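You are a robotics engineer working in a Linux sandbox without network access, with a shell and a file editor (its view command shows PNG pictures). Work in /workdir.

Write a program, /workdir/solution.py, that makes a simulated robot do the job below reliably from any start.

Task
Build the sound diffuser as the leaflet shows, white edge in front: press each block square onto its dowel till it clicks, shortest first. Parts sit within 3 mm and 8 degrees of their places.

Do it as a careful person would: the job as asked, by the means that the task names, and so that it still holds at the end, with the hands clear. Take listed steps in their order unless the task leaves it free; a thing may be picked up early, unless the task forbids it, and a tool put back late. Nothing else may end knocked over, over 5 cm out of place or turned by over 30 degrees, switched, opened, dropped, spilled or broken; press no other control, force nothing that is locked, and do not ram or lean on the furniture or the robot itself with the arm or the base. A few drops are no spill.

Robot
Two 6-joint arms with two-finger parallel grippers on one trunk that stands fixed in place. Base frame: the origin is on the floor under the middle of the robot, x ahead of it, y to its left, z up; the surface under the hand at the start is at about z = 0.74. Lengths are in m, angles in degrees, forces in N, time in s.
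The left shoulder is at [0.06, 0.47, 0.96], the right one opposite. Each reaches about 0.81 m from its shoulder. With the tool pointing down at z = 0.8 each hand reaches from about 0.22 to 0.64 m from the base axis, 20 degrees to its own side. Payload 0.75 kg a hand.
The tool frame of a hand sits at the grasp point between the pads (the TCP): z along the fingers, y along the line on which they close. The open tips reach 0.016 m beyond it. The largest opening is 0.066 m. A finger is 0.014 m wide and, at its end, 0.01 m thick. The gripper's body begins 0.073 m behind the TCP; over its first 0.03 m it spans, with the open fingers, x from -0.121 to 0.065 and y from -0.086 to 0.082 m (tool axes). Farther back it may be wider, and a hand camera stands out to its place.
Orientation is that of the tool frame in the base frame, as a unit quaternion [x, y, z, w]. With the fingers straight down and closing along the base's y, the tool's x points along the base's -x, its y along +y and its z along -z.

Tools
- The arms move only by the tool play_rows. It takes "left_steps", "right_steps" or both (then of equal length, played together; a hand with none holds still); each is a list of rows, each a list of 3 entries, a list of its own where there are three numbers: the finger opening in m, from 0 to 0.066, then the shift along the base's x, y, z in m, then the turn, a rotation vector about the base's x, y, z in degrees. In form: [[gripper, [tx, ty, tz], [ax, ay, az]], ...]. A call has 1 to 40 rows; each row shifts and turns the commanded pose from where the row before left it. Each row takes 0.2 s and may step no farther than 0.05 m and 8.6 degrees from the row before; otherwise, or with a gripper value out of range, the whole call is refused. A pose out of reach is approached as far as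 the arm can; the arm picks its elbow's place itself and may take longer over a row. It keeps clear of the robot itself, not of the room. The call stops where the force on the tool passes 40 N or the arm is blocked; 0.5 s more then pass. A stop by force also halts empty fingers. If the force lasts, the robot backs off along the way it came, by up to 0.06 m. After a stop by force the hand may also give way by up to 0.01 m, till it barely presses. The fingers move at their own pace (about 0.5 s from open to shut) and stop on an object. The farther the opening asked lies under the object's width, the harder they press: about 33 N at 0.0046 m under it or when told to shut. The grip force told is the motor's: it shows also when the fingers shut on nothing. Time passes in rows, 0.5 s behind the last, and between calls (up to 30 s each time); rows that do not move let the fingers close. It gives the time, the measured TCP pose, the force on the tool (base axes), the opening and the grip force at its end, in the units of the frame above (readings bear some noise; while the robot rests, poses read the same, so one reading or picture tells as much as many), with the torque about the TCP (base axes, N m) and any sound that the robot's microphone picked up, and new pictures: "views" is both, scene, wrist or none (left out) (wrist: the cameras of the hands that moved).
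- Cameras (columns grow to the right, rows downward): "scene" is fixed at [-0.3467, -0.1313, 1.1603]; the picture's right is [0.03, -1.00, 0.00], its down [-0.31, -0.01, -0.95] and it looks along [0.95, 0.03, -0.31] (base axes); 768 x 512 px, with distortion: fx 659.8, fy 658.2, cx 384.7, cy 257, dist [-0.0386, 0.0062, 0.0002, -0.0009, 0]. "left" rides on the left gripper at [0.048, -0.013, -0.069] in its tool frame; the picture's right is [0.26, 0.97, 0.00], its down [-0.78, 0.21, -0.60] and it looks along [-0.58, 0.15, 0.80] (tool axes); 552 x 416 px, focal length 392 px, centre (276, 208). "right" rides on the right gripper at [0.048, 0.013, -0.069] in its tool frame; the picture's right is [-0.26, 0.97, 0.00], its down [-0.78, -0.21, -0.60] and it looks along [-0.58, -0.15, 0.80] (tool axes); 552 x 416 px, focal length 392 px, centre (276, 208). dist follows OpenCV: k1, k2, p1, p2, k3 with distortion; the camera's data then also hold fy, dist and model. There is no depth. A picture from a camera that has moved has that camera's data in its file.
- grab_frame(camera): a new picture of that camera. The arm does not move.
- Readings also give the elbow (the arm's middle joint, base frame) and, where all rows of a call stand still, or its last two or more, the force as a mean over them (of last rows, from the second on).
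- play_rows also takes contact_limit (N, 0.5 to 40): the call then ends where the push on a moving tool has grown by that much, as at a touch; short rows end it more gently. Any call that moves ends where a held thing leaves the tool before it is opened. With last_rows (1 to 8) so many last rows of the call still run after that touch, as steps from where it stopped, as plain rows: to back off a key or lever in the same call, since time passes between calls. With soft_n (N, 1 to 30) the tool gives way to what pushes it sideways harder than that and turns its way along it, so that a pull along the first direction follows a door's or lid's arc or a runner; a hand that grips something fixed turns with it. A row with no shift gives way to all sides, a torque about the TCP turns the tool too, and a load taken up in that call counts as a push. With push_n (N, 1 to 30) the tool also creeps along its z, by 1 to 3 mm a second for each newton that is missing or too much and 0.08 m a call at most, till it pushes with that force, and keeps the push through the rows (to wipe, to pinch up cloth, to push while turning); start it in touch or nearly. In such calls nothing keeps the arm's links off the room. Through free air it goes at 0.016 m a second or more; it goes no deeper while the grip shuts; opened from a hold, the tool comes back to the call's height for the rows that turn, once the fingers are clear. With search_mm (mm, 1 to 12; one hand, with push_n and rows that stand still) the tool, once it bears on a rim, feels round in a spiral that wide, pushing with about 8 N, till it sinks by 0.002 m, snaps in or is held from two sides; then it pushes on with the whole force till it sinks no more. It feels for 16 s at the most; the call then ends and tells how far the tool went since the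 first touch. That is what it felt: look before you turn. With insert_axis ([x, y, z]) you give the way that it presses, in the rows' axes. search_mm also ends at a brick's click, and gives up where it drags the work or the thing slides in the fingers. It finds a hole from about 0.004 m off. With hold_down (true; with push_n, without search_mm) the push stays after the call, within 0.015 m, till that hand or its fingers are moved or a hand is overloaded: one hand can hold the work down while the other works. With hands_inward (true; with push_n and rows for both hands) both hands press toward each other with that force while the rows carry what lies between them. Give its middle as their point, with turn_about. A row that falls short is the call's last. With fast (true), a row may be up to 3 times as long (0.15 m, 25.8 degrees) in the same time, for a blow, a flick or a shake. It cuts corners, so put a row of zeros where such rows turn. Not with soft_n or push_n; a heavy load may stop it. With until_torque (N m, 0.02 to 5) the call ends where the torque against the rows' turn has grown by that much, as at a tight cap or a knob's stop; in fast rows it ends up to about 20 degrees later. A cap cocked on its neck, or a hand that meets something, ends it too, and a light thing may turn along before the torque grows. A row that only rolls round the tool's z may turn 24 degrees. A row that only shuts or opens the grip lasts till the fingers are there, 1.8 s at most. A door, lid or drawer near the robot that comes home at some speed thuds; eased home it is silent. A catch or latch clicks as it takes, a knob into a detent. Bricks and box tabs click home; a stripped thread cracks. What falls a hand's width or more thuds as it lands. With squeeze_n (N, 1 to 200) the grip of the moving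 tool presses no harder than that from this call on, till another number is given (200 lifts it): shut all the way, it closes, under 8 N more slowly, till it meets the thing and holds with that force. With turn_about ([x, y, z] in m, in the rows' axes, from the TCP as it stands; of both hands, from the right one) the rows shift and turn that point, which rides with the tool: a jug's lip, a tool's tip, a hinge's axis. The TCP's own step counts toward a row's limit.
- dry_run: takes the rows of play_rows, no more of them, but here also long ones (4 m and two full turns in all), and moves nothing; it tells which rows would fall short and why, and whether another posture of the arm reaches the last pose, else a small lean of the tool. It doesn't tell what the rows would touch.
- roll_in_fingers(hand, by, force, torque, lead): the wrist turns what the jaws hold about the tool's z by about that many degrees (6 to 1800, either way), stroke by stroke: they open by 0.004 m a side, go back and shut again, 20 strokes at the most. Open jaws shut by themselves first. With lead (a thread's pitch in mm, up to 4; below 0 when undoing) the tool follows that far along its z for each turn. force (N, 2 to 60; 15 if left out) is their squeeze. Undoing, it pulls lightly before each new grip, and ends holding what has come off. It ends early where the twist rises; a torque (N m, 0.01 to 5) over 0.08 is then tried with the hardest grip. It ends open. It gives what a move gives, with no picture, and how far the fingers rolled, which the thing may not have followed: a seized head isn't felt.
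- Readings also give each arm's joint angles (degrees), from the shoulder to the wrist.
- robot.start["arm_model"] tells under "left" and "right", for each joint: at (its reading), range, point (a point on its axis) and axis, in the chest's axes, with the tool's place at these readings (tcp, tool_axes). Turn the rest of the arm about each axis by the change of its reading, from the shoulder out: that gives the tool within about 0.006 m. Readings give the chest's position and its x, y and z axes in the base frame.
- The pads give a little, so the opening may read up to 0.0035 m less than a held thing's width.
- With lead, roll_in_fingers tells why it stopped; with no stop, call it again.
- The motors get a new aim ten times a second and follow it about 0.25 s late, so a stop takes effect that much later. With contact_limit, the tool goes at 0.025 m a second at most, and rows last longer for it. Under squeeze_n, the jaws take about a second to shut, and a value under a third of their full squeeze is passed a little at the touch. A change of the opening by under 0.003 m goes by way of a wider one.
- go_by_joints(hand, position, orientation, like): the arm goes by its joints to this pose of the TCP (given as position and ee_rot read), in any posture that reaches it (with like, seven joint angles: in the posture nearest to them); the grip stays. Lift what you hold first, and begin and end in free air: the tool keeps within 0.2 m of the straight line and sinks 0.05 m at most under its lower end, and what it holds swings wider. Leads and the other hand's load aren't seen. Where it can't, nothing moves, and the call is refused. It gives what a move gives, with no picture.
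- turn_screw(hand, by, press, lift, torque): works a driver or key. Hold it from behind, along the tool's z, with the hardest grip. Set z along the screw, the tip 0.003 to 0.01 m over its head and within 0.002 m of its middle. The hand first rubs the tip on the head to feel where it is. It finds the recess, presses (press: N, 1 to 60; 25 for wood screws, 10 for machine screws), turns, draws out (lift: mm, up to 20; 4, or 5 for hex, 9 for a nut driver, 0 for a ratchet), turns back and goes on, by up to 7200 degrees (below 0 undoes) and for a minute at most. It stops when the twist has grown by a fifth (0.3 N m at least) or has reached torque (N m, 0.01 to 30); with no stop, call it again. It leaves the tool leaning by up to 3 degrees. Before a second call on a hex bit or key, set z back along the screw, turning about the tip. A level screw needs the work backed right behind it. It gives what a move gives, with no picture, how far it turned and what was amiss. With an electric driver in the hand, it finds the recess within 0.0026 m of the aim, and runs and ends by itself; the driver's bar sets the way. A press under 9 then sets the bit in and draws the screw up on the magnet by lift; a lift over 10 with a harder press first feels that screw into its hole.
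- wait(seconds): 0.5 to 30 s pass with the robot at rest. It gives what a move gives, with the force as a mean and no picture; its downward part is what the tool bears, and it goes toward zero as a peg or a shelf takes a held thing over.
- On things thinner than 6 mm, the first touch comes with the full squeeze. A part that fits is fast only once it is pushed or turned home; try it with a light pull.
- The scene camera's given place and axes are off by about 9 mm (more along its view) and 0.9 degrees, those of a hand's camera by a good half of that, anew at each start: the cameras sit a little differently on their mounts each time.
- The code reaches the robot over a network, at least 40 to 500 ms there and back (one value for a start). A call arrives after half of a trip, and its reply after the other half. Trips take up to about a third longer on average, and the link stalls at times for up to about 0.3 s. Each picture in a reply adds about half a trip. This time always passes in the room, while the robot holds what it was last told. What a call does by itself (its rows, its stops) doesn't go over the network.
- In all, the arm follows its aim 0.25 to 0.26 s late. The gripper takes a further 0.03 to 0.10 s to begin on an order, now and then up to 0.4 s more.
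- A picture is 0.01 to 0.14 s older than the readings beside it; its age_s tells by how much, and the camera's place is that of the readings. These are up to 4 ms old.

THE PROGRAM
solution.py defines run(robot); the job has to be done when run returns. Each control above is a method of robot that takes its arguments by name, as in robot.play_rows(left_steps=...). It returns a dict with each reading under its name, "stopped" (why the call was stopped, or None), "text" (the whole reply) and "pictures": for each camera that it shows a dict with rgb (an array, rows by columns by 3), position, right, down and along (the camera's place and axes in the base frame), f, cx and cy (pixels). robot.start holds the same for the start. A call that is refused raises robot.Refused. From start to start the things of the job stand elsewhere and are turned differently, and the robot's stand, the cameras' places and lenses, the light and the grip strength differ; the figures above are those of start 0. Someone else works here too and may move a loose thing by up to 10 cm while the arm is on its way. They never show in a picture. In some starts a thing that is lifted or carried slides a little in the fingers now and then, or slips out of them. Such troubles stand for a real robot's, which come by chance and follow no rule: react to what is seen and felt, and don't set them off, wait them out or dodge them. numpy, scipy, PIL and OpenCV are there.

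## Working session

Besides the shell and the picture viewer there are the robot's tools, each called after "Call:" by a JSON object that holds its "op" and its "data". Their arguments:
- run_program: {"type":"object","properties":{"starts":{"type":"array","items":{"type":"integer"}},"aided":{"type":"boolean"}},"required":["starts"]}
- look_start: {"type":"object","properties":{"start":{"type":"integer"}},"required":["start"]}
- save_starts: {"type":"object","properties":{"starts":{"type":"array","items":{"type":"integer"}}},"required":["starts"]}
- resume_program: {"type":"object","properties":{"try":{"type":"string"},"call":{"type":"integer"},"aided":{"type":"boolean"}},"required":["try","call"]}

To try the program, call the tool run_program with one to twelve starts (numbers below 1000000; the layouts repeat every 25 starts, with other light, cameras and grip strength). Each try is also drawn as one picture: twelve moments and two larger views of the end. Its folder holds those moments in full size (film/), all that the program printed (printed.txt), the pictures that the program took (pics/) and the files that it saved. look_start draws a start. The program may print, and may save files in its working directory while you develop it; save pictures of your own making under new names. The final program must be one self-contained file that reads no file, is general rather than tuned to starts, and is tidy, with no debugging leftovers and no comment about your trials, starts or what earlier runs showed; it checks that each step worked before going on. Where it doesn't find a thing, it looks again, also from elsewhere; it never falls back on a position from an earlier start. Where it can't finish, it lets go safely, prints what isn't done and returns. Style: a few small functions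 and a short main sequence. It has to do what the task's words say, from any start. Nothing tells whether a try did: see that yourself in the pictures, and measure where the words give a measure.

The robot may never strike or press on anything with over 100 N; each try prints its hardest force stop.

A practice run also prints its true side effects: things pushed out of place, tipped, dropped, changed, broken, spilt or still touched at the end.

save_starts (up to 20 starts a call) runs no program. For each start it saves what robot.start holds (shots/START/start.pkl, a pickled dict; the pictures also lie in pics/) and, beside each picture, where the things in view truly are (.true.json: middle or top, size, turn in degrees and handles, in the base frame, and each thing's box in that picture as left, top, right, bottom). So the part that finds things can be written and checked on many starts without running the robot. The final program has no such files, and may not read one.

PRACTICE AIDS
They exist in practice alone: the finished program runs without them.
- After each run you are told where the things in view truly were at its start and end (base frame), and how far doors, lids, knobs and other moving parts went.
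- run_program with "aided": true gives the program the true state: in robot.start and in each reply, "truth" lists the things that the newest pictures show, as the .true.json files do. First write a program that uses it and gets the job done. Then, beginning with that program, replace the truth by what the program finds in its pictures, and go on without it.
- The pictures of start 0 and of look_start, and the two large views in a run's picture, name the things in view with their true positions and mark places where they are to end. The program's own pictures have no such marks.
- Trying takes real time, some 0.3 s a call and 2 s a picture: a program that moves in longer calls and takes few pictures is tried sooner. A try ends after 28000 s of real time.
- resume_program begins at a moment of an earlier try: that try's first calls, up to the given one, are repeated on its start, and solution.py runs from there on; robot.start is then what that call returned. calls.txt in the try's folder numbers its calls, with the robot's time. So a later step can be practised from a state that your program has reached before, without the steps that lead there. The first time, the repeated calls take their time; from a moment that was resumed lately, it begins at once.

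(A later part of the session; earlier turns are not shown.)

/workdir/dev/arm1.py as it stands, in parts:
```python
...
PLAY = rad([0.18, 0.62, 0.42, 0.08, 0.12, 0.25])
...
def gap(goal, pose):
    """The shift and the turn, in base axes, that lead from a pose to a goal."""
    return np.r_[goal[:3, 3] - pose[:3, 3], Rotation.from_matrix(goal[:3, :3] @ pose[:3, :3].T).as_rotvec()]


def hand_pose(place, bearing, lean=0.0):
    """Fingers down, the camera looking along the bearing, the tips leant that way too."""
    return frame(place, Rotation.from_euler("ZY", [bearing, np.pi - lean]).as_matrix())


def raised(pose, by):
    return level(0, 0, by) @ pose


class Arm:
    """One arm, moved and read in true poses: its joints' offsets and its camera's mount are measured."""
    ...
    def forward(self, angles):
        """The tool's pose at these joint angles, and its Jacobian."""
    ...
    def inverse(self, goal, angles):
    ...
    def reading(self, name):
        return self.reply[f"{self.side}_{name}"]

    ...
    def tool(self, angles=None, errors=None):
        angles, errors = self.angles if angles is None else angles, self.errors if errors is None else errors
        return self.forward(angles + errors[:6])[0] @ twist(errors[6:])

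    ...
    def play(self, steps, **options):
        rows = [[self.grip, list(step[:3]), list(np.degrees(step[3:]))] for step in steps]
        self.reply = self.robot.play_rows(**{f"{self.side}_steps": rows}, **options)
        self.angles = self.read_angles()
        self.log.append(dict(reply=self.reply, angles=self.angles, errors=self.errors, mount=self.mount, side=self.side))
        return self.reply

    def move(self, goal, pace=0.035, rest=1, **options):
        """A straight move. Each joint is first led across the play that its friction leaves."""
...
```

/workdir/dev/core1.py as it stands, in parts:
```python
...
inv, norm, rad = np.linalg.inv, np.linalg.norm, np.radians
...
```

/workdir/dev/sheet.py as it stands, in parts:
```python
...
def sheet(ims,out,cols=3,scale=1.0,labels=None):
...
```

```bash
cd /workdir; cat dev/core1.py; cat dev/arm1.py; cat solution.py; cat dev/util.py dev/sheet.py
```

```text
import cv2
import numpy as np
from scipy.optimize import least_squares
from scipy.spatial.transform import Rotation

inv, norm, rad = np.linalg.inv, np.linalg.norm, np.radians
PLAN = ("tosO".lower(), "stlt", "l.ol", "osts")
HEIGHT = {"s": 0.025, "o": 0.05, "t": 0.075, "l": 0.1}
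SIDE, PITCH, PLATE, DOWEL = 0.038, 0.04, 0.028, 0.014


def frame(place=(0, 0, 0), turn=np.eye(3)):
    pose = np.eye(4)
    pose[:3, :3], pose[:3, 3] = turn, place
    return pose


def twist(x):
    return frame(x[:3], Rotation.from_rotvec(x[3:]).as_matrix())


def untwist(pose):
    return np.r_[pose[:3, 3], Rotation.from_matrix(pose[:3, :3]).as_rotvec()]


def level(x, y, z, yaw=0.0):
    return twist([x, y, z, 0, 0, yaw])


def heading(pose):
    return np.arctan2(pose[1, 0], pose[0, 0])


def apply(pose, points):
    return np.asarray(points) @ pose[:3, :3].T + pose[:3, 3]


class Solid:
    """A convex stack of rings. One with a tint shows only its silhouette, and has more of that tint than what is behind it."""

    def __init__(self, rings, tint=(0, 0, 0)):
        n = len(rings[0])
        self.corners, self.tint = np.vstack(rings), tint
        faces = [list(range(n))[::-1], [len(self.corners) - n + i for i in range(n)]]
        faces += [[k + i, k + (i + 1) % n, k + n + (i + 1) % n, k + n + i]
                  for k in range(0, len(self.corners) - n, n) for i in range(n)]
        a, b, c = (self.corners[[face[i] for face in faces]] for i in range(3))
        self.normals = np.cross(b - a, c - b)
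        self.normals /= norm(self.normals, axis=1)[:, None]
        self.offsets = (self.normals * a).sum(1)
        owner = {(face[i - 1], face[i]): k for k, face in enumerate(faces) for i in range(len(face))}
        self.edges = np.array([(i, j, k, owner[j, i]) for (i, j), k in owner.items() if i < j])

    def outline(self, eye):
        """The ends of the edges that show from the eye."""
        left, right = (self.normals @ eye > self.offsets)[self.edges[:, 2:]].T
        creases = left & right & (not any(self.tint))
        return self.corners[np.vstack([self.edges[left & ~right | creases, :2], self.edges[right & ~left, 1::-1]])]

    def hides(self, eye, points):
        """Which of the points lie behind this body."""
        rate = (points - eye) @ self.normals.T
        reach = (self.offsets - 2e-4 - self.normals @ eye) / np.where(rate == 0, 1e-12, rate)
        return np.where(rate < 0, reach, 0).max(1) < np.where(rate >= 0, reach, 1).min(1).clip(max=1)


class Wires:
    """Bare edges, for a thing that is always seen from the same side."""
    tint = (0, 0, 0)

    def __init__(self, ends):
        self.ends = np.array(ends)

    def outline(self, eye):
        return self.ends

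    def hides(self, eye, points):
        return np.zeros(len(points), bool)


def box(x, y, z, tint=(0, 0, 0)):
    return Solid([[(x[0], y[0], h), (x[1], y[0], h), (x[1], y[1], h), (x[0], y[1], h)] for h in z], tint)


def dowel(x, y):
    around = np.linspace(0, 2 * np.pi, 16, endpoint=False)
    profile = ((0.004, PLATE), (0.004, PLATE + DOWEL - 0.002), (0.0026, PLATE + DOWEL))
    return Solid([np.c_[x + r * np.cos(around), y + r * np.sin(around), np.full(16, z)] for r, z in profile], (1, 0, -1))


def seat(cell):
    return level((cell[1] - 1.5) * PITCH, (1.5 - cell[0]) * PITCH, PLATE)


CELLS = [(r, c) for r in range(4) for c in range(4) if PLAN[r][c] != "."]
BLOCK = {kind: box((-SIDE / 2, SIDE / 2), (-SIDE / 2, SIDE / 2), (0, h)) for kind, h in HEIGHT.items()}
PLATE_PARTS = [box((-0.089, 0.089), (-0.089, 0.089), (0, PLATE)), box((-0.09, 0.09), (-0.091, -0.0838), (0.0265, 0.0283), (1, 1, 1))]
DOWEL_PART = dowel(0, 0)


def base_parts(built):
    parts = [(solid, np.eye(4)) for solid in PLATE_PARTS]
    for cell in CELLS:
        if cell in built:
            parts.append((BLOCK[PLAN[cell[0]][cell[1]]], seat(cell) @ built[cell]))
        else:
            parts.append((DOWEL_PART, seat(cell) @ level(0, 0, -PLATE)))
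    return parts


class View:
    """A pinhole picture with the camera's pose, and a mask of where the fingers don't cover it."""

    def __init__(self, picture, pose=None):
        self.f, self.centre = picture["f"], np.array([picture["cx"], picture["cy"]]) - 0.5
        self.rgb = np.ascontiguousarray(picture["rgb"])
        if "dist" in picture:
            lens = [np.array([[self.f, 0, self.centre[0]], [0, fy, self.centre[1]], [0, 0, 1]])
                    for fy in (picture["fy"], self.f)]
            self.rgb = cv2.undistort(self.rgb, lens[0], np.array(picture["dist"], float), None, lens[1])
        axes = Rotation.from_matrix(np.array([picture[k] for k in ("right", "down", "along")]).T).as_matrix()
        self.pose = frame(picture["position"], axes) if pose is None else pose
        self.image = cv2.GaussianBlur(16 * np.sqrt(np.float32(self.rgb) + 8), (0, 0), 0.7)
        self.sharp = cv2.GaussianBlur(np.float32(self.rgb), (0, 0), 0.7)
        self.clear = np.zeros(self.rgb.shape[:2], np.uint8)
        self.clear[3:-3, 3:-3] = 1

    def pixels(self, points):
        seen = (points - self.pose[:3, 3]) @ self.pose[:3, :3]
        return seen[..., :2] / np.maximum(seen[..., 2:], 1e-3) * self.f + self.centre

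    def shows(self, pixels):
        u, v = (np.clip(pixels[..., i] + 0.5, 0, self.clear.shape[1 - i] - 1).astype(int) for i in (0, 1))
        return self.clear[v, u] > 0

    def across(self, points, directions):
        """The pixels of points on edges, and the edges' unit normals in the picture."""
        at = self.pixels(points)
        along = self.pixels(points + 1e-4 * directions) - at
        return at, along[..., ::-1] * (-1, 1) / (norm(along, axis=-1, keepdims=True) + 1e-12)

    def edge_points(self, parts, pose, others=(), spacing=5):
        """Points on the visible edges of a thing and their directions, in the thing's own frame."""
        eye = apply(inv(pose), self.pose[:3, 3])
        ends = [apply(at, solid.outline(apply(inv(at), eye))) for solid, at in parts]
        owner = np.repeat(np.arange(len(parts)), [len(e) for e in ends])
        ends = np.vstack(ends)
        span = norm(np.diff(self.pixels(apply(pose, ends)), axis=1)[:, 0], axis=1)
        marks = np.r_[0, np.cumsum(np.minimum(span, 1500))]
        share = np.interp(np.arange(spacing / 2, marks[-1], spacing), marks, np.arange(len(marks)))
        index = np.minimum(share.astype(int), len(ends) - 1)
        directions = (ends[:, 1] - ends[:, 0])[index]
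        points = ends[index, 0] + directions * (share - index)[:, None]
        keep = self.shows(self.pixels(apply(pose, points)))
        for k, (solid, at) in enumerate(list(parts) + [(solid, inv(pose) @ at) for solid, at in others]):
            test = keep & (owner[index] != k)
            keep[test] = ~solid.hides(apply(inv(at), eye), apply(inv(at), points[test]))
        tints = np.array([solid.tint for solid, _ in parts])[owner[index]]
        return points[keep], directions[keep] / norm(directions[keep], axis=1)[:, None], tints[keep]

    def edge_offsets(self, at, normals, tints, radius):
        """For each pixel: how far along its normal the colour edges lie, and how distinct they are."""
        steps = np.arange(-radius - 1.5, radius + 1.6, 0.5)
        profile = []
        for side in (-1.2, 0, 1.2):
            grid = np.float32((at + side * normals[:, ::-1] * (1, -1))[:, None] + steps[:, None] * normals[:, None])
            profile.append(cv2.remap(self.sharp, grid, None, cv2.INTER_LINEAR, borderMode=cv2.BORDER_REPLICATE))
        mean = np.mean(profile, 0)
        change = mean[:, 2:] - mean[:, :-2]
        slope = norm(change, axis=2)
        expected = (change[:, 1:-1] * tints[:, None]).sum(2) <= 0
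        sideways = norm((profile[2] - profile[0])[:, 2:-2], axis=2) / 2.4
        a, b, c = slope[:, :-2], slope[:, 1:-1], slope[:, 2:]
        offsets = steps[2:-2] + 0.25 * np.clip((a - c) / np.minimum(a - 2 * b + c, -1e-6), -1, 1)
        contrast = b / (2.0 + 0.02 * mean[:, 2:-2].mean(2))
        return offsets, ((b > a) & (b >= c) & (sideways < 0.6 * b) & expected) * contrast ** 2 / (4 + contrast ** 2)


def fit(view, parts, guess, spread, others=(), radii=(10, 6, 4, 2, 2)):
    """Fits a thing's edges to the picture. Gives its pose, the share of edges found, and their information."""
    pose, prior = guess, np.diag(1 / np.square(spread))
    quality, info = 0.0, np.zeros((6, 6))
    for radius in radii:
        points, directions, tints = view.edge_points(parts, pose, others, 3 if radius < 4 else 5)
        if len(points) < 12:
            return guess, 0.0, np.zeros((6, 6))
        start, normals = view.across(apply(pose, points), directions @ pose[:3, :3].T)
        offsets, strength = view.edge_offsets(start, normals, tints, radius)

        def shift(trial):
            return ((view.pixels(apply(trial, points)) - start) * normals).sum(1)

        slopes = np.array([shift(pose @ twist(1e-5 * axis)) for axis in np.eye(6)]).T / 1e-5
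        for width in radius * np.array([0.6, 0.5, 0.4, 0.3, 0.25]):
            gaps = offsets - shift(pose)[:, None]
            belief = strength * np.exp(-0.5 * (gaps / width) ** 2)
            belief /= belief.sum(1, keepdims=True) + 0.15
            scale = 1 / (6 * max(width, 0.5) ** 2)
            info = scale * (slopes.T * belief.sum(1)) @ slopes
            pull = scale * slopes.T @ (belief * gaps).sum(1) - prior @ untwist(inv(guess) @ pose)
            pose = pose @ twist(np.linalg.solve(info + prior, pull))
        quality = np.minimum(1, 2 * strength * (abs(offsets - shift(pose)[:, None]) < 1)).max(1).mean()
    return pose, quality, info


def edge_maps(view, blur):
    """For each of eight edge directions, how near a pixel is to such an edge."""
    gx, gy = (cv2.Sobel(view.image, cv2.CV_32F, 1 - i, i, scale=0.125) for i in (0, 1))
    xx, yy, xy = (gx * gx).sum(2), (gy * gy).sum(2), (gx * gy).sum(2)
    angle, strength = 0.5 * np.arctan2(2 * xy, xx - yy), (xx + yy) / (xx + yy + 25)
    disc = cv2.getStructuringElement(cv2.MORPH_ELLIPSE, (2 * blur + 1,) * 2)
    maps = [cv2.blur(cv2.dilate(strength * np.cos(angle - np.float32(k * np.pi / 8)) ** 16, disc), (blur | 1,) * 2) for k in range(8)]
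    clutter = sum(maps) / 16
    return np.array([np.where(view.clear > 0, 100 * (m - clutter), 8).astype(np.int8) for m in maps])


def sweep(view, points, directions, places, yaws, count, blur=4):
    """The level poses, over a grid of places and turns, at which these edges best match the picture."""
    maps = edge_maps(view, blur)

    def score(part, turn):
        at, normals = view.across(part[:, None] + apply(turn, points), apply(turn, directions))
        bins = np.rint(np.arctan2(normals[..., 1], normals[..., 0]) * 8 / np.pi).astype(int) % 8
        u, v = (np.clip(at[..., i] + 0.5, 0, maps.shape[2 - i] - 1).astype(int) for i in (0, 1))
        return maps[bins, v, u].mean(1)

    chunks = np.array_split(places, len(places) * len(points) // 10000 + 1)
    scores = [np.concatenate([score(part, level(0, 0, 0, yaw)) for part in chunks]) for yaw in yaws]
    best, turns = np.max(scores, 0), np.argmax(scores, 0)
    found = []
    for _ in range(count):
        k = best.argmax()
        found.append(level(*places[k], yaws[turns[k]]))
        best[norm(places - places[k], axis=1) < 0.012] = -100
    return found


def grid_around(centre, reach, step):
    marks = np.arange(-reach, reach + 1e-6, step)
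    places = np.array([(x, y, 0) for x in marks for y in marks if np.hypot(x, y) <= reach])
    return places + centre


def find_base(view, built, near, reach, swing, others=()):
    parts = base_parts(built)
    points, directions, _ = view.edge_points(parts, near, (), 5)
    some = np.linspace(0, len(points) - 1, 150).astype(int)
    yaws = heading(near) + rad(np.arange(-swing, swing + 1, 3))
    guesses = sweep(view, points[some], directions[some], grid_around(near[:3, 3], reach, 0.005), yaws, 6)
    return max((fit(view, parts, guess, [0.01] * 3 + [0.05] * 3, others) for guess in guesses), key=lambda f: f[1])


FINGER = np.array([(8.8, 0, 17.5), (-1.6, 0, 17.5), (19.8, 5.8, -40), (-21.7, 5.8, -40), (20, 27.7, -40),
                   (2.2, 1.8, -0.3), (10.1, 5.8, -40), (-12.1, 5.8, -40)]) / 1000
FINGER_EDGES = [(0, 1), (0, 2), (1, 3), (0, 4), (5, 6), (5, 7)]


def fingers(opening):
    return [(FINGER + (0, opening / 2, 0)) * (1, side, 1) for side in (-1, 1)]


def find_mount(picture, nominal, opening):
    """The hand camera's pose in the tool frame, from where the fingers show in its picture."""
    view = View(picture, nominal)
    parts = [(Wires([finger[list(edge)] for finger in fingers(opening) for edge in FINGER_EDGES]), np.eye(4))]
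    points, directions, _ = view.edge_points(parts, np.eye(4), (), 10)
    marks = np.arange(-0.009, 0.0091, 0.001)
    shifts = np.array(np.meshgrid(marks, marks, 2 * marks)).reshape(3, -1).T @ nominal[:3, :3].T
    guess = sweep(view, points, directions, shifts, [0.0], 1, 3)[0]
    pose, quality, _ = fit(view, parts, guess, [0.003] * 3 + [0.005] * 3, radii=(6, 4, 2, 2))
    return inv(pose) @ nominal, quality


def mask_fingers(view, tool, opening):
    for finger in fingers(opening):
        tip, back = finger[[0, 1, 0]], finger[[2, 3, 4]]
        corners = view.pixels(apply(tool, np.vstack([tip, tip + 1.3 * (back - tip)])))
        hull = cv2.convexHull(np.int32(np.clip(corners, -5000, 5000)))
        cv2.fillConvexPoly(view.clear, hull, 0)
        cv2.polylines(view.clear, [hull], True, 0, 7)
from core1 import *
TABLE, TRAY = 0.74, 0.749
JOINTS = [0, 1, 3, 4, 5, 6]
PLAY = rad([0.18, 0.62, 0.42, 0.08, 0.12, 0.25])
ERROR_SPREAD = np.r_[rad([1, 0.8, 0.8, 2, 1.5, 2.5]), [0.001] * 3, [0.005] * 3]
OPEN = 0.066


def gap(goal, pose):
    """The shift and the turn, in base axes, that lead from a pose to a goal."""
    return np.r_[goal[:3, 3] - pose[:3, 3], Rotation.from_matrix(goal[:3, :3] @ pose[:3, :3].T).as_rotvec()]


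def hand_pose(place, bearing, lean=0.0):
    """Fingers down, the camera looking along the bearing, the tips leant that way too."""
    return frame(place, Rotation.from_euler("ZY", [bearing, np.pi - lean]).as_matrix())


def raised(pose, by):
    return level(0, 0, by) @ pose


class Arm:
    """One arm, moved and read in true poses: its joints' offsets and its camera's mount are measured."""

    def __init__(self, robot, side):
        self.robot, self.side, self.reply = robot, side, robot.start
        model, chest = robot.start["arm_model"][side], np.array(robot.start["chest position"])
        self.zero, self.points = rad(model["at"])[JOINTS], np.array(model["point"])[JOINTS] + chest
        self.axes = np.array(model["axis"])[JOINTS]
        self.axes /= norm(self.axes, axis=1)[:, None]
        self.home = frame(model["tcp"] + chest, Rotation.from_matrix(np.transpose(model["tool_axes"])).as_matrix())
        self.errors, self.slack, self.grip = np.zeros(12), np.zeros(6), OPEN
        self.angles = self.read_angles()
        picture = robot.start["pictures"][side]
        self.mount, _ = find_mount(picture, inv(self.tool()) @ View(picture).pose, self.opening())
        self.log = []

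    def forward(self, angles):
        """The tool's pose at these joint angles, and its Jacobian."""
        pose, axes, points = np.eye(4), [], []
        for turn, point, axis in zip(Rotation.from_rotvec(self.axes * (angles - self.zero)[:, None]).as_matrix(),
                                     self.points, self.axes):
            axes.append(pose[:3, :3] @ axis)
            points.append(apply(pose, point))
            pose = pose @ frame(point - turn @ point, turn)
        pose = pose @ self.home
        return pose, np.hstack([np.cross(axes, pose[:3, 3] - np.array(points)), axes]).T

    def inverse(self, goal, angles):
        for _ in range(40):
            pose, jacobian = self.forward(angles)
            step = np.linalg.solve(jacobian.T @ jacobian + 1e-5 * np.eye(6), jacobian.T @ gap(goal, pose))
            angles = angles + step / max(1, abs(step).max() / 0.3)
            if abs(step).max() < 1e-5:
                break
        return angles

    def read_angles(self):
        read = frame(self.reading("position"), Rotation.from_quat(self.reading("ee_rot")).as_matrix())
        return self.inverse(read, rad(self.reading("joint angles"))[JOINTS])

    def reading(self, name):
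        return self.reply[f"{self.side}_{name}"]

    def opening(self):
        return self.reading("gripper_width")

    def tool(self, angles=None, errors=None):
        angles, errors = self.angles if angles is None else angles, self.errors if errors is None else errors
        return self.forward(angles + errors[:6])[0] @ twist(errors[6:])

    def angles_for(self, goal, near):
        return self.inverse(goal @ inv(twist(self.errors[6:])), near + self.errors[:6]) - self.errors[:6]

    def play(self, steps, **options):
        rows = [[self.grip, list(step[:3]), list(np.degrees(step[3:]))] for step in steps]
        self.reply = self.robot.play_rows(**{f"{self.side}_steps": rows}, **options)
        self.angles = self.read_angles()
        self.log.append(dict(reply=self.reply, angles=self.angles, errors=self.errors, mount=self.mount, side=self.side))
        return self.reply

    def move(self, goal, pace=0.035, rest=1, **options):
        """A straight move. Each joint is first led across the play that its friction leaves."""
        start, end = self.angles, self.angles_for(goal, self.angles)
        way = gap(goal, self.tool())
        count = int(np.ceil(max(norm(way[:3]) / pace, norm(way[3:]) / rad(7), 1)))
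        jacobians = [self.forward(angles)[1] for angles in (start, end)]
        lead = []
        slack = self.slack
        for jacobian in jacobians:
            motion = np.linalg.solve(jacobian.T @ jacobian + 1e-5 * np.eye(6), jacobian.T @ way)
            slack = np.where(abs(motion) > rad(0.03), np.sign(motion) * PLAY, slack)
            lead.append(slack)
        aims = [self.forward(angles)[0] for angles in (start + self.slack, start + lead[0], end + lead[1])]
        steps = [gap(aims[1], aims[0])] + [gap(aims[2], aims[1]) / count] * count + [np.zeros(6)] * rest
        self.play(steps, **options)
        self.slack = np.clip(end + lead[1] - self.angles, -PLAY, PLAY)
        self.miss = gap(goal, self.tool())
        return self.reply

    def view(self):
        picture = (self.reply.get("pictures") or {}).get(self.side)
        if picture is None:
            self.play([np.zeros(6)], views="wrist")
            picture = self.reply["pictures"][self.side]
        view = View(picture, self.tool() @ self.mount)
        mask_fingers(view, self.tool(), self.opening())
        return view


def calibrate(arm, sightings, target):
    """Fits the arm's errors to sightings (joint angles, pose in the tool frame, information) of one level thing."""
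    floor = np.diag(np.square([0.0005] * 3 + [0.003] * 3))
    weights = [np.linalg.cholesky(inv(inv(info + np.eye(6)) + floor)).T for _, _, info in sightings]
    spread = np.r_[ERROR_SPREAD, 0.05, 0.05, 0.0005, 0.2]

    def misfit(x):
        back = inv(target @ level(*(x * spread)[12:]))
        return np.concatenate([x] + [weight @ untwist(back @ arm.tool(angles, (x * spread)[:12]) @ seen)
                                     for (angles, seen, _), weight in zip(sightings, weights)])

    x = least_squares(misfit, np.r_[arm.errors / ERROR_SPREAD, np.zeros(4)], loss="soft_l1", f_scale=2).x * spread
    arm.errors = x[:12]
    return target @ level(*x[12:])
import sys,os
sys.path.insert(0,'/workdir/dev')
from util import *
from arm1 import *
N=[0]
def snap(v,items,name):
    N[0]+=1;cv2.imwrite(f'o{N[0]:03d}_{name}.jpg',overlay(v,items)[:,:,::-1])
def pe(e): return f'{e[:3]*1000} {np.degrees(e[3:])}'
def st(a,tag): print(tag,'t',a.reply['t'],'miss',pe(a.miss),'F',a.reading('ft_force'),'w',a.opening(),a.reading('finger_force'),a.reply['stopped'])
def run(robot):
    R=Arm(robot,'right');Lf=Arm(robot,'left')
    tr=robot.start['truth'];b=[t for t in tr if 'base' in t['name']][0]
    base=level(*b['centre'][:2],TABLE,rad(b['yaw']));true=base.copy()
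    Lf.move(hand_pose([.3,.35,1.0],0))
    S=[]
    for x,y,z,yw,ln in[(0,-.14,.16,0,0),(.06,-.2,.10,20,20),(-.07,-.12,.13,-30,-5),(0,-.06,.11,0,-10),(0,-.12,.07,0,15)]:
        R.move(base@hand_pose([x,y,z],rad(90+yw),rad(ln)),views='wrist');st(R,'look')
        v=R.view();T,q,info=find_base(v,{},base,.04,9);S.append((R.angles,inv(R.tool())@T,info))
        base=calibrate(R,S,base);print('q',q,'base',pe(untwist(inv(true)@base)),np.degrees(R.errors[:6]))
    built={}
    shorts=sorted([t for t in tr if 'short' in t['name']],key=lambda t:t['centre'][1])
    for n,(t,cell,lean) in enumerate(zip(shorts,[(0,2),(1,0),(3,1)],[25,10,0])):
        lean=rad(lean);blk=base@inv(true)@level(*t['centre'][:2],TRAY,rad(t['yaw']));parts=[(BLOCK['s'],np.eye(4))]
        g=hand_pose([0,0,.025-.011],rad(90),lean)@level(0,0,-.008)
        R.grip=.058
        R.move(raised(R.tool(),.03))
        R.move(blk@level(0,-.04,.06)@g,views='wrist');v=R.view()
        T,q,info=fit(v,parts,blk,[.005,.005,.002,.01,.01,.1]);print('block q',q,pe(untwist(inv(blk)@T)));snap(v,[(parts,T)],'blk');blk=level(*T[:3,3],heading(T))
        R.move(raised(blk@g,.035));st(R,'above')
        R.move(raised(blk@g,.022));st(R,'above')
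        R.move(blk@g,pace=.01);st(R,'at')
        R.grip=0;R.play([np.zeros(6)]*3);st(R,'grip');held=inv(R.tool())@blk
        R.move(raised(R.tool(),.06),views='wrist');st(R,'lift');v=R.view()
        T,q,info=fit(v,parts,R.tool()@held,[.003]*3+[.05]*3,radii=(24,16,10,6,4,2,2));print('held q',q,pe(untwist(inv(R.tool()@held)@T)));snap(v,[(parts,T)],'held');held=inv(R.tool())@T
        goal=base@seat(cell)@inv(held)
        R.move(base@level(0,-.14,.07)@inv(held),views='wrist');v=R.view()
        T,q,info=fit(v,parts,R.tool()@held,[.003]*3+[.05]*3);print('held q',q,pe(untwist(inv(R.tool()@held)@T)));held=inv(R.tool())@T
        B,q,info=fit(v,base_parts(built),base,[.003]*3+[.02]*3,[(BLOCK['s'],T)]);print('base q',q,pe(untwist(inv(base)@B)));snap(v,[(parts,T),(base_parts(built),B,[(BLOCK['s'],T)])],'base')
        goal=B@seat(cell)@inv(held)
        R.move(raised(goal,.05));st(R,'h50')
        for z in(.035,.025,.018):
            R.move(raised(goal,z),pace=.01,views='wrist');st(R,'h')
        v=R.view();T=R.tool()@held;B2,q,info=fit(v,base_parts(built),B,[.003]*3+[.02]*3,[(BLOCK['s'],T)]);print('base q',q,pe(untwist(inv(B)@B2)),'rel',pe(untwist(inv(B2@seat(cell))@T)));snap(v,[(parts,T),(base_parts(built),B2,[(BLOCK['s'],T)])],'base')
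        if n==0:
            for z in(.012,.008,.004,0,-.004):
                R.move(raised(goal,z),pace=.005);st(R,'down');print(R.reply['text'].split('chest axes')[1][60:])
            for i in range(4):
                R.play([np.r_[0,0,-.005,0,0,0]]);R.miss=gap(goal,R.tool());st(R,'push');print(R.reply['text'].split('chest axes')[1][60:],[k for k in R.reply if 'left' not in k and 'right' not in k])
        else:
            R.play([np.zeros(6)]*3,push_n=20,insert_axis=[0,0,-1],**(dict(search_mm=3) if n==1 else {}));R.miss=gap(goal,R.tool());st(R,'push');print(R.reply['text'].split('chest axes')[1][60:],[k for k in R.reply if 'left' not in k and 'right' not in k])
        R.grip=.046;R.play([np.zeros(6)]*3);R.miss=gap(goal,R.tool());st(R,'open')
        R.move(raised(R.tool(),.05));built[cell]=np.eye(4)
        R.grip=OPEN;R.move(base@hand_pose([0,-.12,.13],rad(90)),views='wrist');v=R.view()
        B,q,info=fit(v,base_parts(built),base,[.003]*3+[.02]*3);T,q2,_=fit(v,parts,B@seat(cell),[.003]*3+[.05]*3);print('after',q,q2,pe(untwist(inv(base)@B)),'blk',pe(untwist(inv(B@seat(cell))@T)));snap(v,[(base_parts(built),B)],'after')
    pickle.dump(R.log,open('log.pkl','wb'))
    print('\n'*30)
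import pickle,json,sys,time,os
sys.path.insert(0,'/workdir/dev')
import numpy as np,cv2
from sheet import sheet
np.set_printoptions(precision=2,suppress=True,linewidth=200)
def things(s):
    th={}
    for c in ['scene','left','right']:
        for t in json.load(open(f'/workdir/shots/{s}/pics/000_{c}.true.json'))['things']:
            th[tuple(t['centre'])]=t
    return list(th.values())
def overlay(view,items,scale=1,colors=[(255,0,255),(0,255,0),(255,255,0)]):
    im=cv2.resize(view.rgb,None,fx=scale,fy=scale,interpolation=cv2.INTER_CUBIC)
    for k,it in enumerate(items):
        parts,pose=it[:2];others=it[2] if len(it)>2 else ()
        P,_,_=view.edge_points(parts,pose,others,3);P=P@pose[:3,:3].T+pose[:3,3]
        for u in view.pixels(P): im[int((u[1]+.5)*scale),int((u[0]+.5)*scale)]=colors[k%len(colors)]
    return im
import pickle,cv2,numpy as np,sys
def sheet(ims,out,cols=3,scale=1.0,labels=None):
    ims=[cv2.resize(i,None,fx=scale,fy=scale,interpolation=cv2.INTER_AREA if scale<1 else cv2.INTER_CUBIC).copy() for i in ims]
    h=max(i.shape[0] for i in ims);w=max(i.shape[1] for i in ims)
    rows=(len(ims)+cols-1)//cols
    S=np.zeros((rows*h,cols*w,3),np.uint8)
    for k,i in enumerate(ims):
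        if labels: cv2.putText(i,str(labels[k]),(5,18),0,.6,(255,0,0),2)
        S[k//cols*h:k//cols*h+i.shape[0],k%cols*w:k%cols*w+i.shape[1]]=i
    cv2.imwrite(out,S[:,:,::-1],[cv2.IMWRITE_JPEG_QUALITY,90])
if __name__=='__main__':
    L=pickle.load(open(sys.argv[1]+'/log.pkl','rb'))
    cams=sys.argv[2].split(',');ims=[];lab=[]
    lo,hi=(int(sys.argv[3]),int(sys.argv[4])) if len(sys.argv)>4 else (0,9999)
    for k,r in enumerate(L):
        for c in cams:
            if lo<=k<=hi and c in (r.get('pictures') or {}): ims.append(r['pictures'][c]['rgb']);lab.append(f'{k} {c}')
    sheet(ims,'/workdir/v/a.jpg',int(sys.argv[5]) if len(sys.argv)>5 else 3,float(sys.argv[6]) if len(sys.argv)>6 else 1,lab)
```

```bash
cd /workdir; ls runs/007_start10 runs/007_start10/film; python -c "
import cv2,glob,sys
sys.path.insert(0,'dev')
from sheet import sheet
fs=sorted(glob.glob('runs/007_start10/o0*.jpg'))
sheet([cv2.imread(f)[:,:,::-1] for f in fs],'v/a.jpg',4,0.85,[f[-14:] for f in fs])"
```

```text
runs/007_start10:
calls.txt
film
film.png
log.pkl
o001_blk.jpg
o002_held.jpg
o003_base.jpg
o004_base.jpg
o005_after.jpg
o006_blk.jpg
o007_held.jpg
o008_base.jpg
o009_base.jpg
o010_after.jpg
o011_blk.jpg
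o012_held.jpg
o013_base.jpg
o014_base.jpg
o015_after.jpg
pics
printed.txt
solution.py

runs/007_start10/film:
00_0s.png
01_14s.png
02_20s.png
03_31s.png
04_43s.png
05_49s.png
06_61s.png
07_67s.png
08_97s.png
09_109s.png
10_117s.png
11_130s.png
```

View /workdir/v/a.jpg

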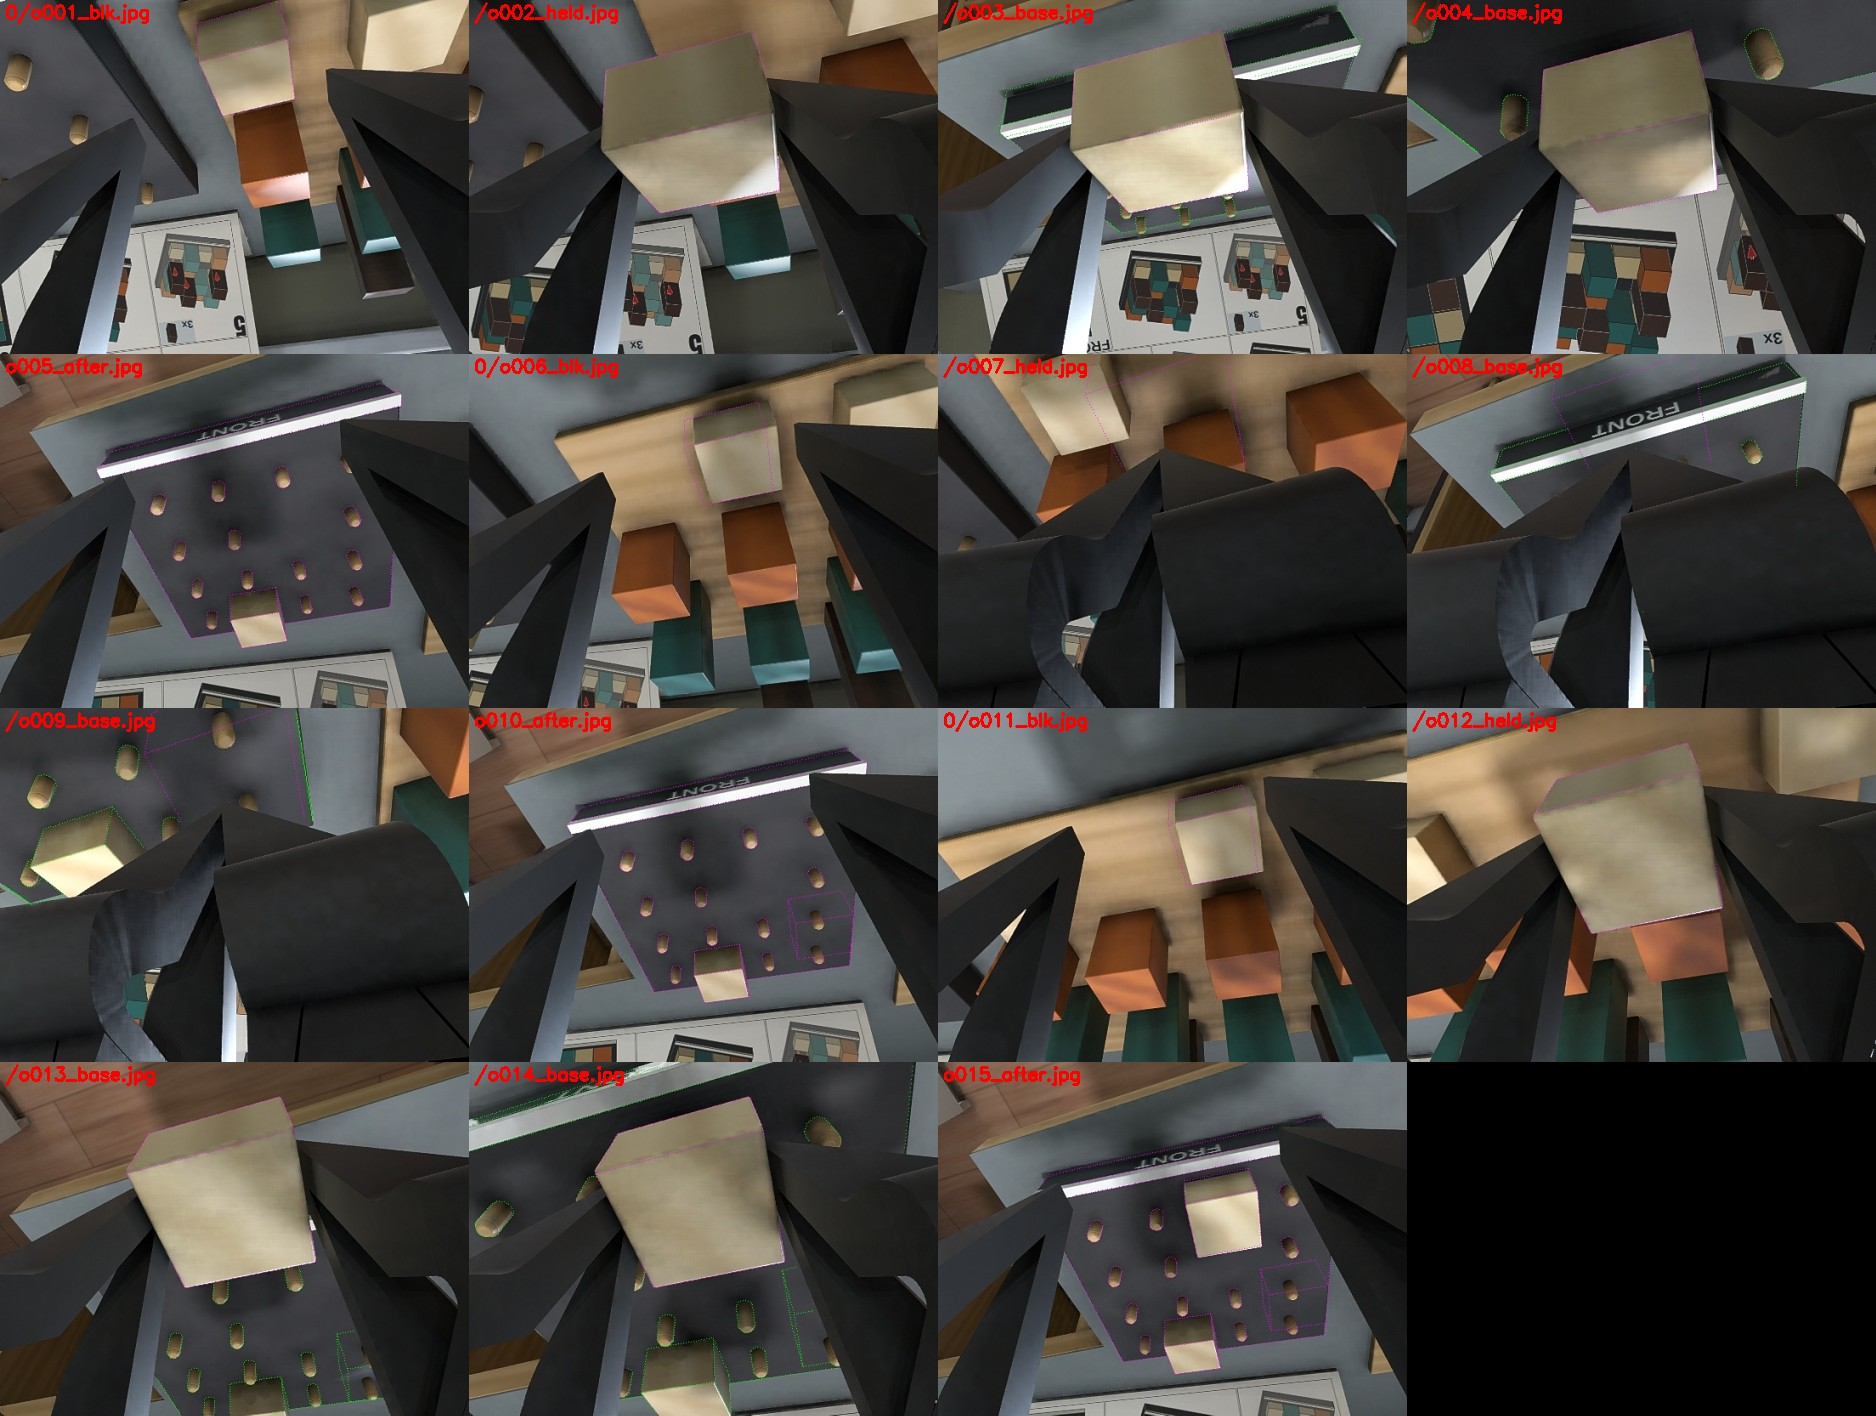

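```bash
cd /workdir; python - <<'E'
import pickle
L=pickle.load(open('runs/007_start10/log.pkl','rb'))
for l in L:
    r=l['reply']
    if 'snap' in r['text']: print([k for k in r]); print(r['text'])
E
cat > solution.py <<'E'
import sys,os
sys.path.insert(0,'/workdir/dev')
from util import *
from arm1 import *
def run(robot):
    out=[]
    rng=np.random.default_rng(0)
    R=Arm(robot,'right');Lf=Arm(robot,'left')
    Lf.move(hand_pose([.3,.35,1.0],0))
    for A,spots in((R,[([.5,-.1,.93],45,20),([.42,0.02,.92],45,30)]),(Lf,[([.45,.25,.95],-45,10)])):
        if A is Lf: R.move(hand_pose([.35,-.3,1.0],0))
        cmd=A.tool()
        def go(goal,n=None,rest=1,tag=''):
            nonlocal cmd
            w=gap(goal,cmd);n=n or int(np.ceil(max(norm(w[:3])/.035,norm(w[3:])/rad(7),1)))
            A.play([w/n]*n+[np.zeros(6)]*rest);cmd=goal
            out.append(dict(side=A.side,tag=tag,cmd=A.inverse(cmd,A.angles),q=A.angles,t=A.reply['t'],F=A.reading('ft_force'),J=A.forward(A.angles)[1],raw=A.reading('joint angles')))
        for p,b,l in spots:
            P=hand_pose(p,rad(b),rad(l));go(P,tag='long');go(P,tag='still');go(P,rest=6,tag='still')
            q0=A.inverse(P,A.angles)
            for s in list(range(1,7))+list(range(5,-7,-1))+list(range(-5,1)):
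                go(A.forward(q0+PLAY*s*.45*np.array([1,1,-1,1,1,1]))[0],rest=0,tag='tri')
            for z in(-.01,-.02,-.03,-.04,-.06,-.04,0):
                go(raised(P,z),n=2,tag='vert')
            for i in range(14):
                go(A.forward(q0+rad(1.2)*rng.uniform(-1,1,6))[0],n=1+i%3,rest=i%2,tag='rand')
    pickle.dump(out,open('out.pkl','wb'))
    print('\n'*30)
E
```

```text
['stopped', 'text', 't', 'left_position', 'left_ee_rot', 'left_ft_force', 'left_torque', 'left_gripper_width', 'left_finger_force', 'left_joint angles', 'left_elbow', 'right_position', 'right_ee_rot', 'right_ft_force', 'right_torque', 'right_gripper_width', 'right_finger_force', 'right_joint angles', 'right_elbow', "right joints allow a turn about the tool's z of", 'chest position', 'chest axes', 'heard', 'truth', 'pictures']
t: 45.7
left_position: [0.2943, 0.3507, 1.0088]
left_ee_rot: [-0.003, 1.0, -0.005, -0.001]
left_ft_force: [1.2, -1.1, -0.1]
left_torque: [-0.01, 0.02, 0.05]
left_gripper_width: 0.0661
left_finger_force: 0.1
left_joint angles: [26.5, -17.4, 0.0, 118.0, 0.6, 79.2, 26.7]
left_elbow: [0.0309, 0.4838, 1.2629]
right_position: [0.6119, -0.2057, 0.7864]
right_ee_rot: [-0.331, 0.915, 0.097, 0.207]
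right_ft_force: [8.7, 4.6, 5.8]
right_torque: [-0.16, 0.23, 0.03]
right_gripper_width: 0.0372
right_finger_force: 33.3
right_joint angles: [22.4, 49.3, 0.0, 69.6, 16.3, 37.6, -28.3]
right_elbow: [0.305, -0.3645, 1.1104]
right joints allow a turn about the tool's z of: [200.0, -140.0]
chest position: [-0.0, 0.0003, 0.96]
chest axes: [[1.0, 0.0, 0.0], [0.0, 1.0, -0.0001], [0.0, 0.0001, 1.0]]
heard: snap
```

Call:
{"op": "run_program", "data": {"starts": [10,3]}}

```text
start 10: the program ran to its end; ended at 166 s after 146 calls; force stops 0; side effects: none; picture: runs/008_start10/film.png
truly, at the start (base frame, m): diffuser base middle [0.555, -0.228, 0.761], turned -47.0 degrees; low block middle [0.337, 0.059, 0.774], turned -45.0 degrees; short block middle [0.288, 0.011, 0.761], turned -45.0 degrees; tall block middle [0.386, 0.108, 0.786], turned -45.0 degrees; short block middle [0.337, -0.038, 0.761], turned -45.0 degrees; long block middle [0.435, 0.157, 0.799], turned -45.0 degrees; low block middle [0.386, 0.011, 0.774], turned -45.0 degrees; long block middle [0.484, 0.108, 0.799], turned -45.0 degrees; short block middle [0.386, -0.087, 0.761], turned -45.0 degrees; tall block middle [0.435, 0.059, 0.786], turned -45.0 degrees; long block middle [0.532, 0.059, 0.799], turned -45.0 degrees; tall block middle [0.484, 0.011, 0.786], turned -45.0 degrees; tall block middle [0.532, -0.038, 0.786], turned -45.0 degrees; low block middle [0.435, -0.038, 0.774], turned -45.0 degrees; short block middle [0.435, -0.136, 0.761], turned -45.0 degrees; low block middle [0.484, -0.087, 0.774], turned -45.0 degrees
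truly, at the end (base frame, m): diffuser base middle [0.555, -0.228, 0.761], turned -47.0 degrees; low block middle [0.337, 0.059, 0.774], turned -45.0 degrees; short block middle [0.288, 0.011, 0.761], turned -45.0 degrees; tall block middle [0.386, 0.108, 0.786], turned -45.0 degrees; short block middle [0.337, -0.038, 0.761], turned -45.0 degrees; long block middle [0.435, 0.157, 0.799], turned -45.0 degrees; low block middle [0.386, 0.011, 0.774], turned -45.0 degrees; long block middle [0.484, 0.108, 0.799], turned -45.0 degrees; short block middle [0.386, -0.087, 0.761], turned -45.0 degrees; tall block middle [0.435, 0.059, 0.786], turned -45.0 degrees; long block middle [0.532, 0.059, 0.799], turned -45.0 degrees; tall block middle [0.484, 0.011, 0.786], turned -45.0 degrees; tall block middle [0.532, -0.038, 0.786], turned -45.0 degrees; low block middle [0.435, -0.038, 0.774], turned -45.0 degrees; short block middle [0.435, -0.136, 0.761], turned -45.0 degrees; low block middle [0.484, -0.087, 0.774], turned -45.0 degrees

start 3: the program ran to its end; ended at 147 s after 146 calls; force stops 0; side effects: none; picture: runs/008_start3/film.png
truly, at the start (base frame, m): diffuser base middle [0.588, -0.136, 0.761], turned -51.0 degrees; low block middle [0.35, 0.149, 0.774], turned -46.0 degrees; short block middle [0.301, 0.101, 0.761], turned -46.0 degrees; tall block middle [0.4, 0.197, 0.786], turned -46.0 degrees; short block middle [0.349, 0.051, 0.761], turned -46.0 degrees; long block middle [0.449, 0.245, 0.799], turned -46.0 degrees; low block middle [0.398, 0.099, 0.774], turned -46.0 degrees; long block middle [0.497, 0.195, 0.799], turned -46.0 degrees; short block middle [0.397, 0.002, 0.761], turned -46.0 degrees; tall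 block middle [0.448, 0.147, 0.786], turned -46.0 degrees; long block middle [0.546, 0.146, 0.799], turned -46.0 degrees; tall block middle [0.496, 0.098, 0.786], turned -46.0 degrees; tall block middle [0.544, 0.048, 0.786], turned -46.0 degrees; low block middle [0.447, 0.05, 0.774], turned -46.0 degrees; short block middle [0.445, -0.048, 0.761], turned -46.0 degrees; low block middle [0.495, 0.0, 0.774], turned -46.0 degrees
truly, at the end (base frame, m): diffuser base middle [0.588, -0.136, 0.761], turned -51.0 degrees; low block middle [0.35, 0.149, 0.774], turned -46.0 degrees; short block middle [0.301, 0.101, 0.761], turned -46.0 degrees; tall block middle [0.4, 0.197, 0.786], turned -46.0 degrees; short block middle [0.349, 0.051, 0.761], turned -46.0 degrees; long block middle [0.449, 0.245, 0.799], turned -46.0 degrees; low block middle [0.398, 0.099, 0.774], turned -46.0 degrees; long block middle [0.497, 0.195, 0.799], turned -46.0 degrees; short block middle [0.397, 0.002, 0.761], turned -46.0 degrees; tall block middle [0.448, 0.147, 0.786], turned -46.0 degrees; long block middle [0.546, 0.146, 0.799], turned -46.0 degrees; tall block middle [0.496, 0.098, 0.786], turned -46.0 degrees; tall block middle [0.544, 0.048, 0.786], turned -46.0 degrees; low block middle [0.447, 0.05, 0.774], turned -46.0 degrees; short block middle [0.445, -0.048, 0.761], turned -46.0 degrees; low block middle [0.495, 0.0, 0.774], turned -46.0 degrees
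```

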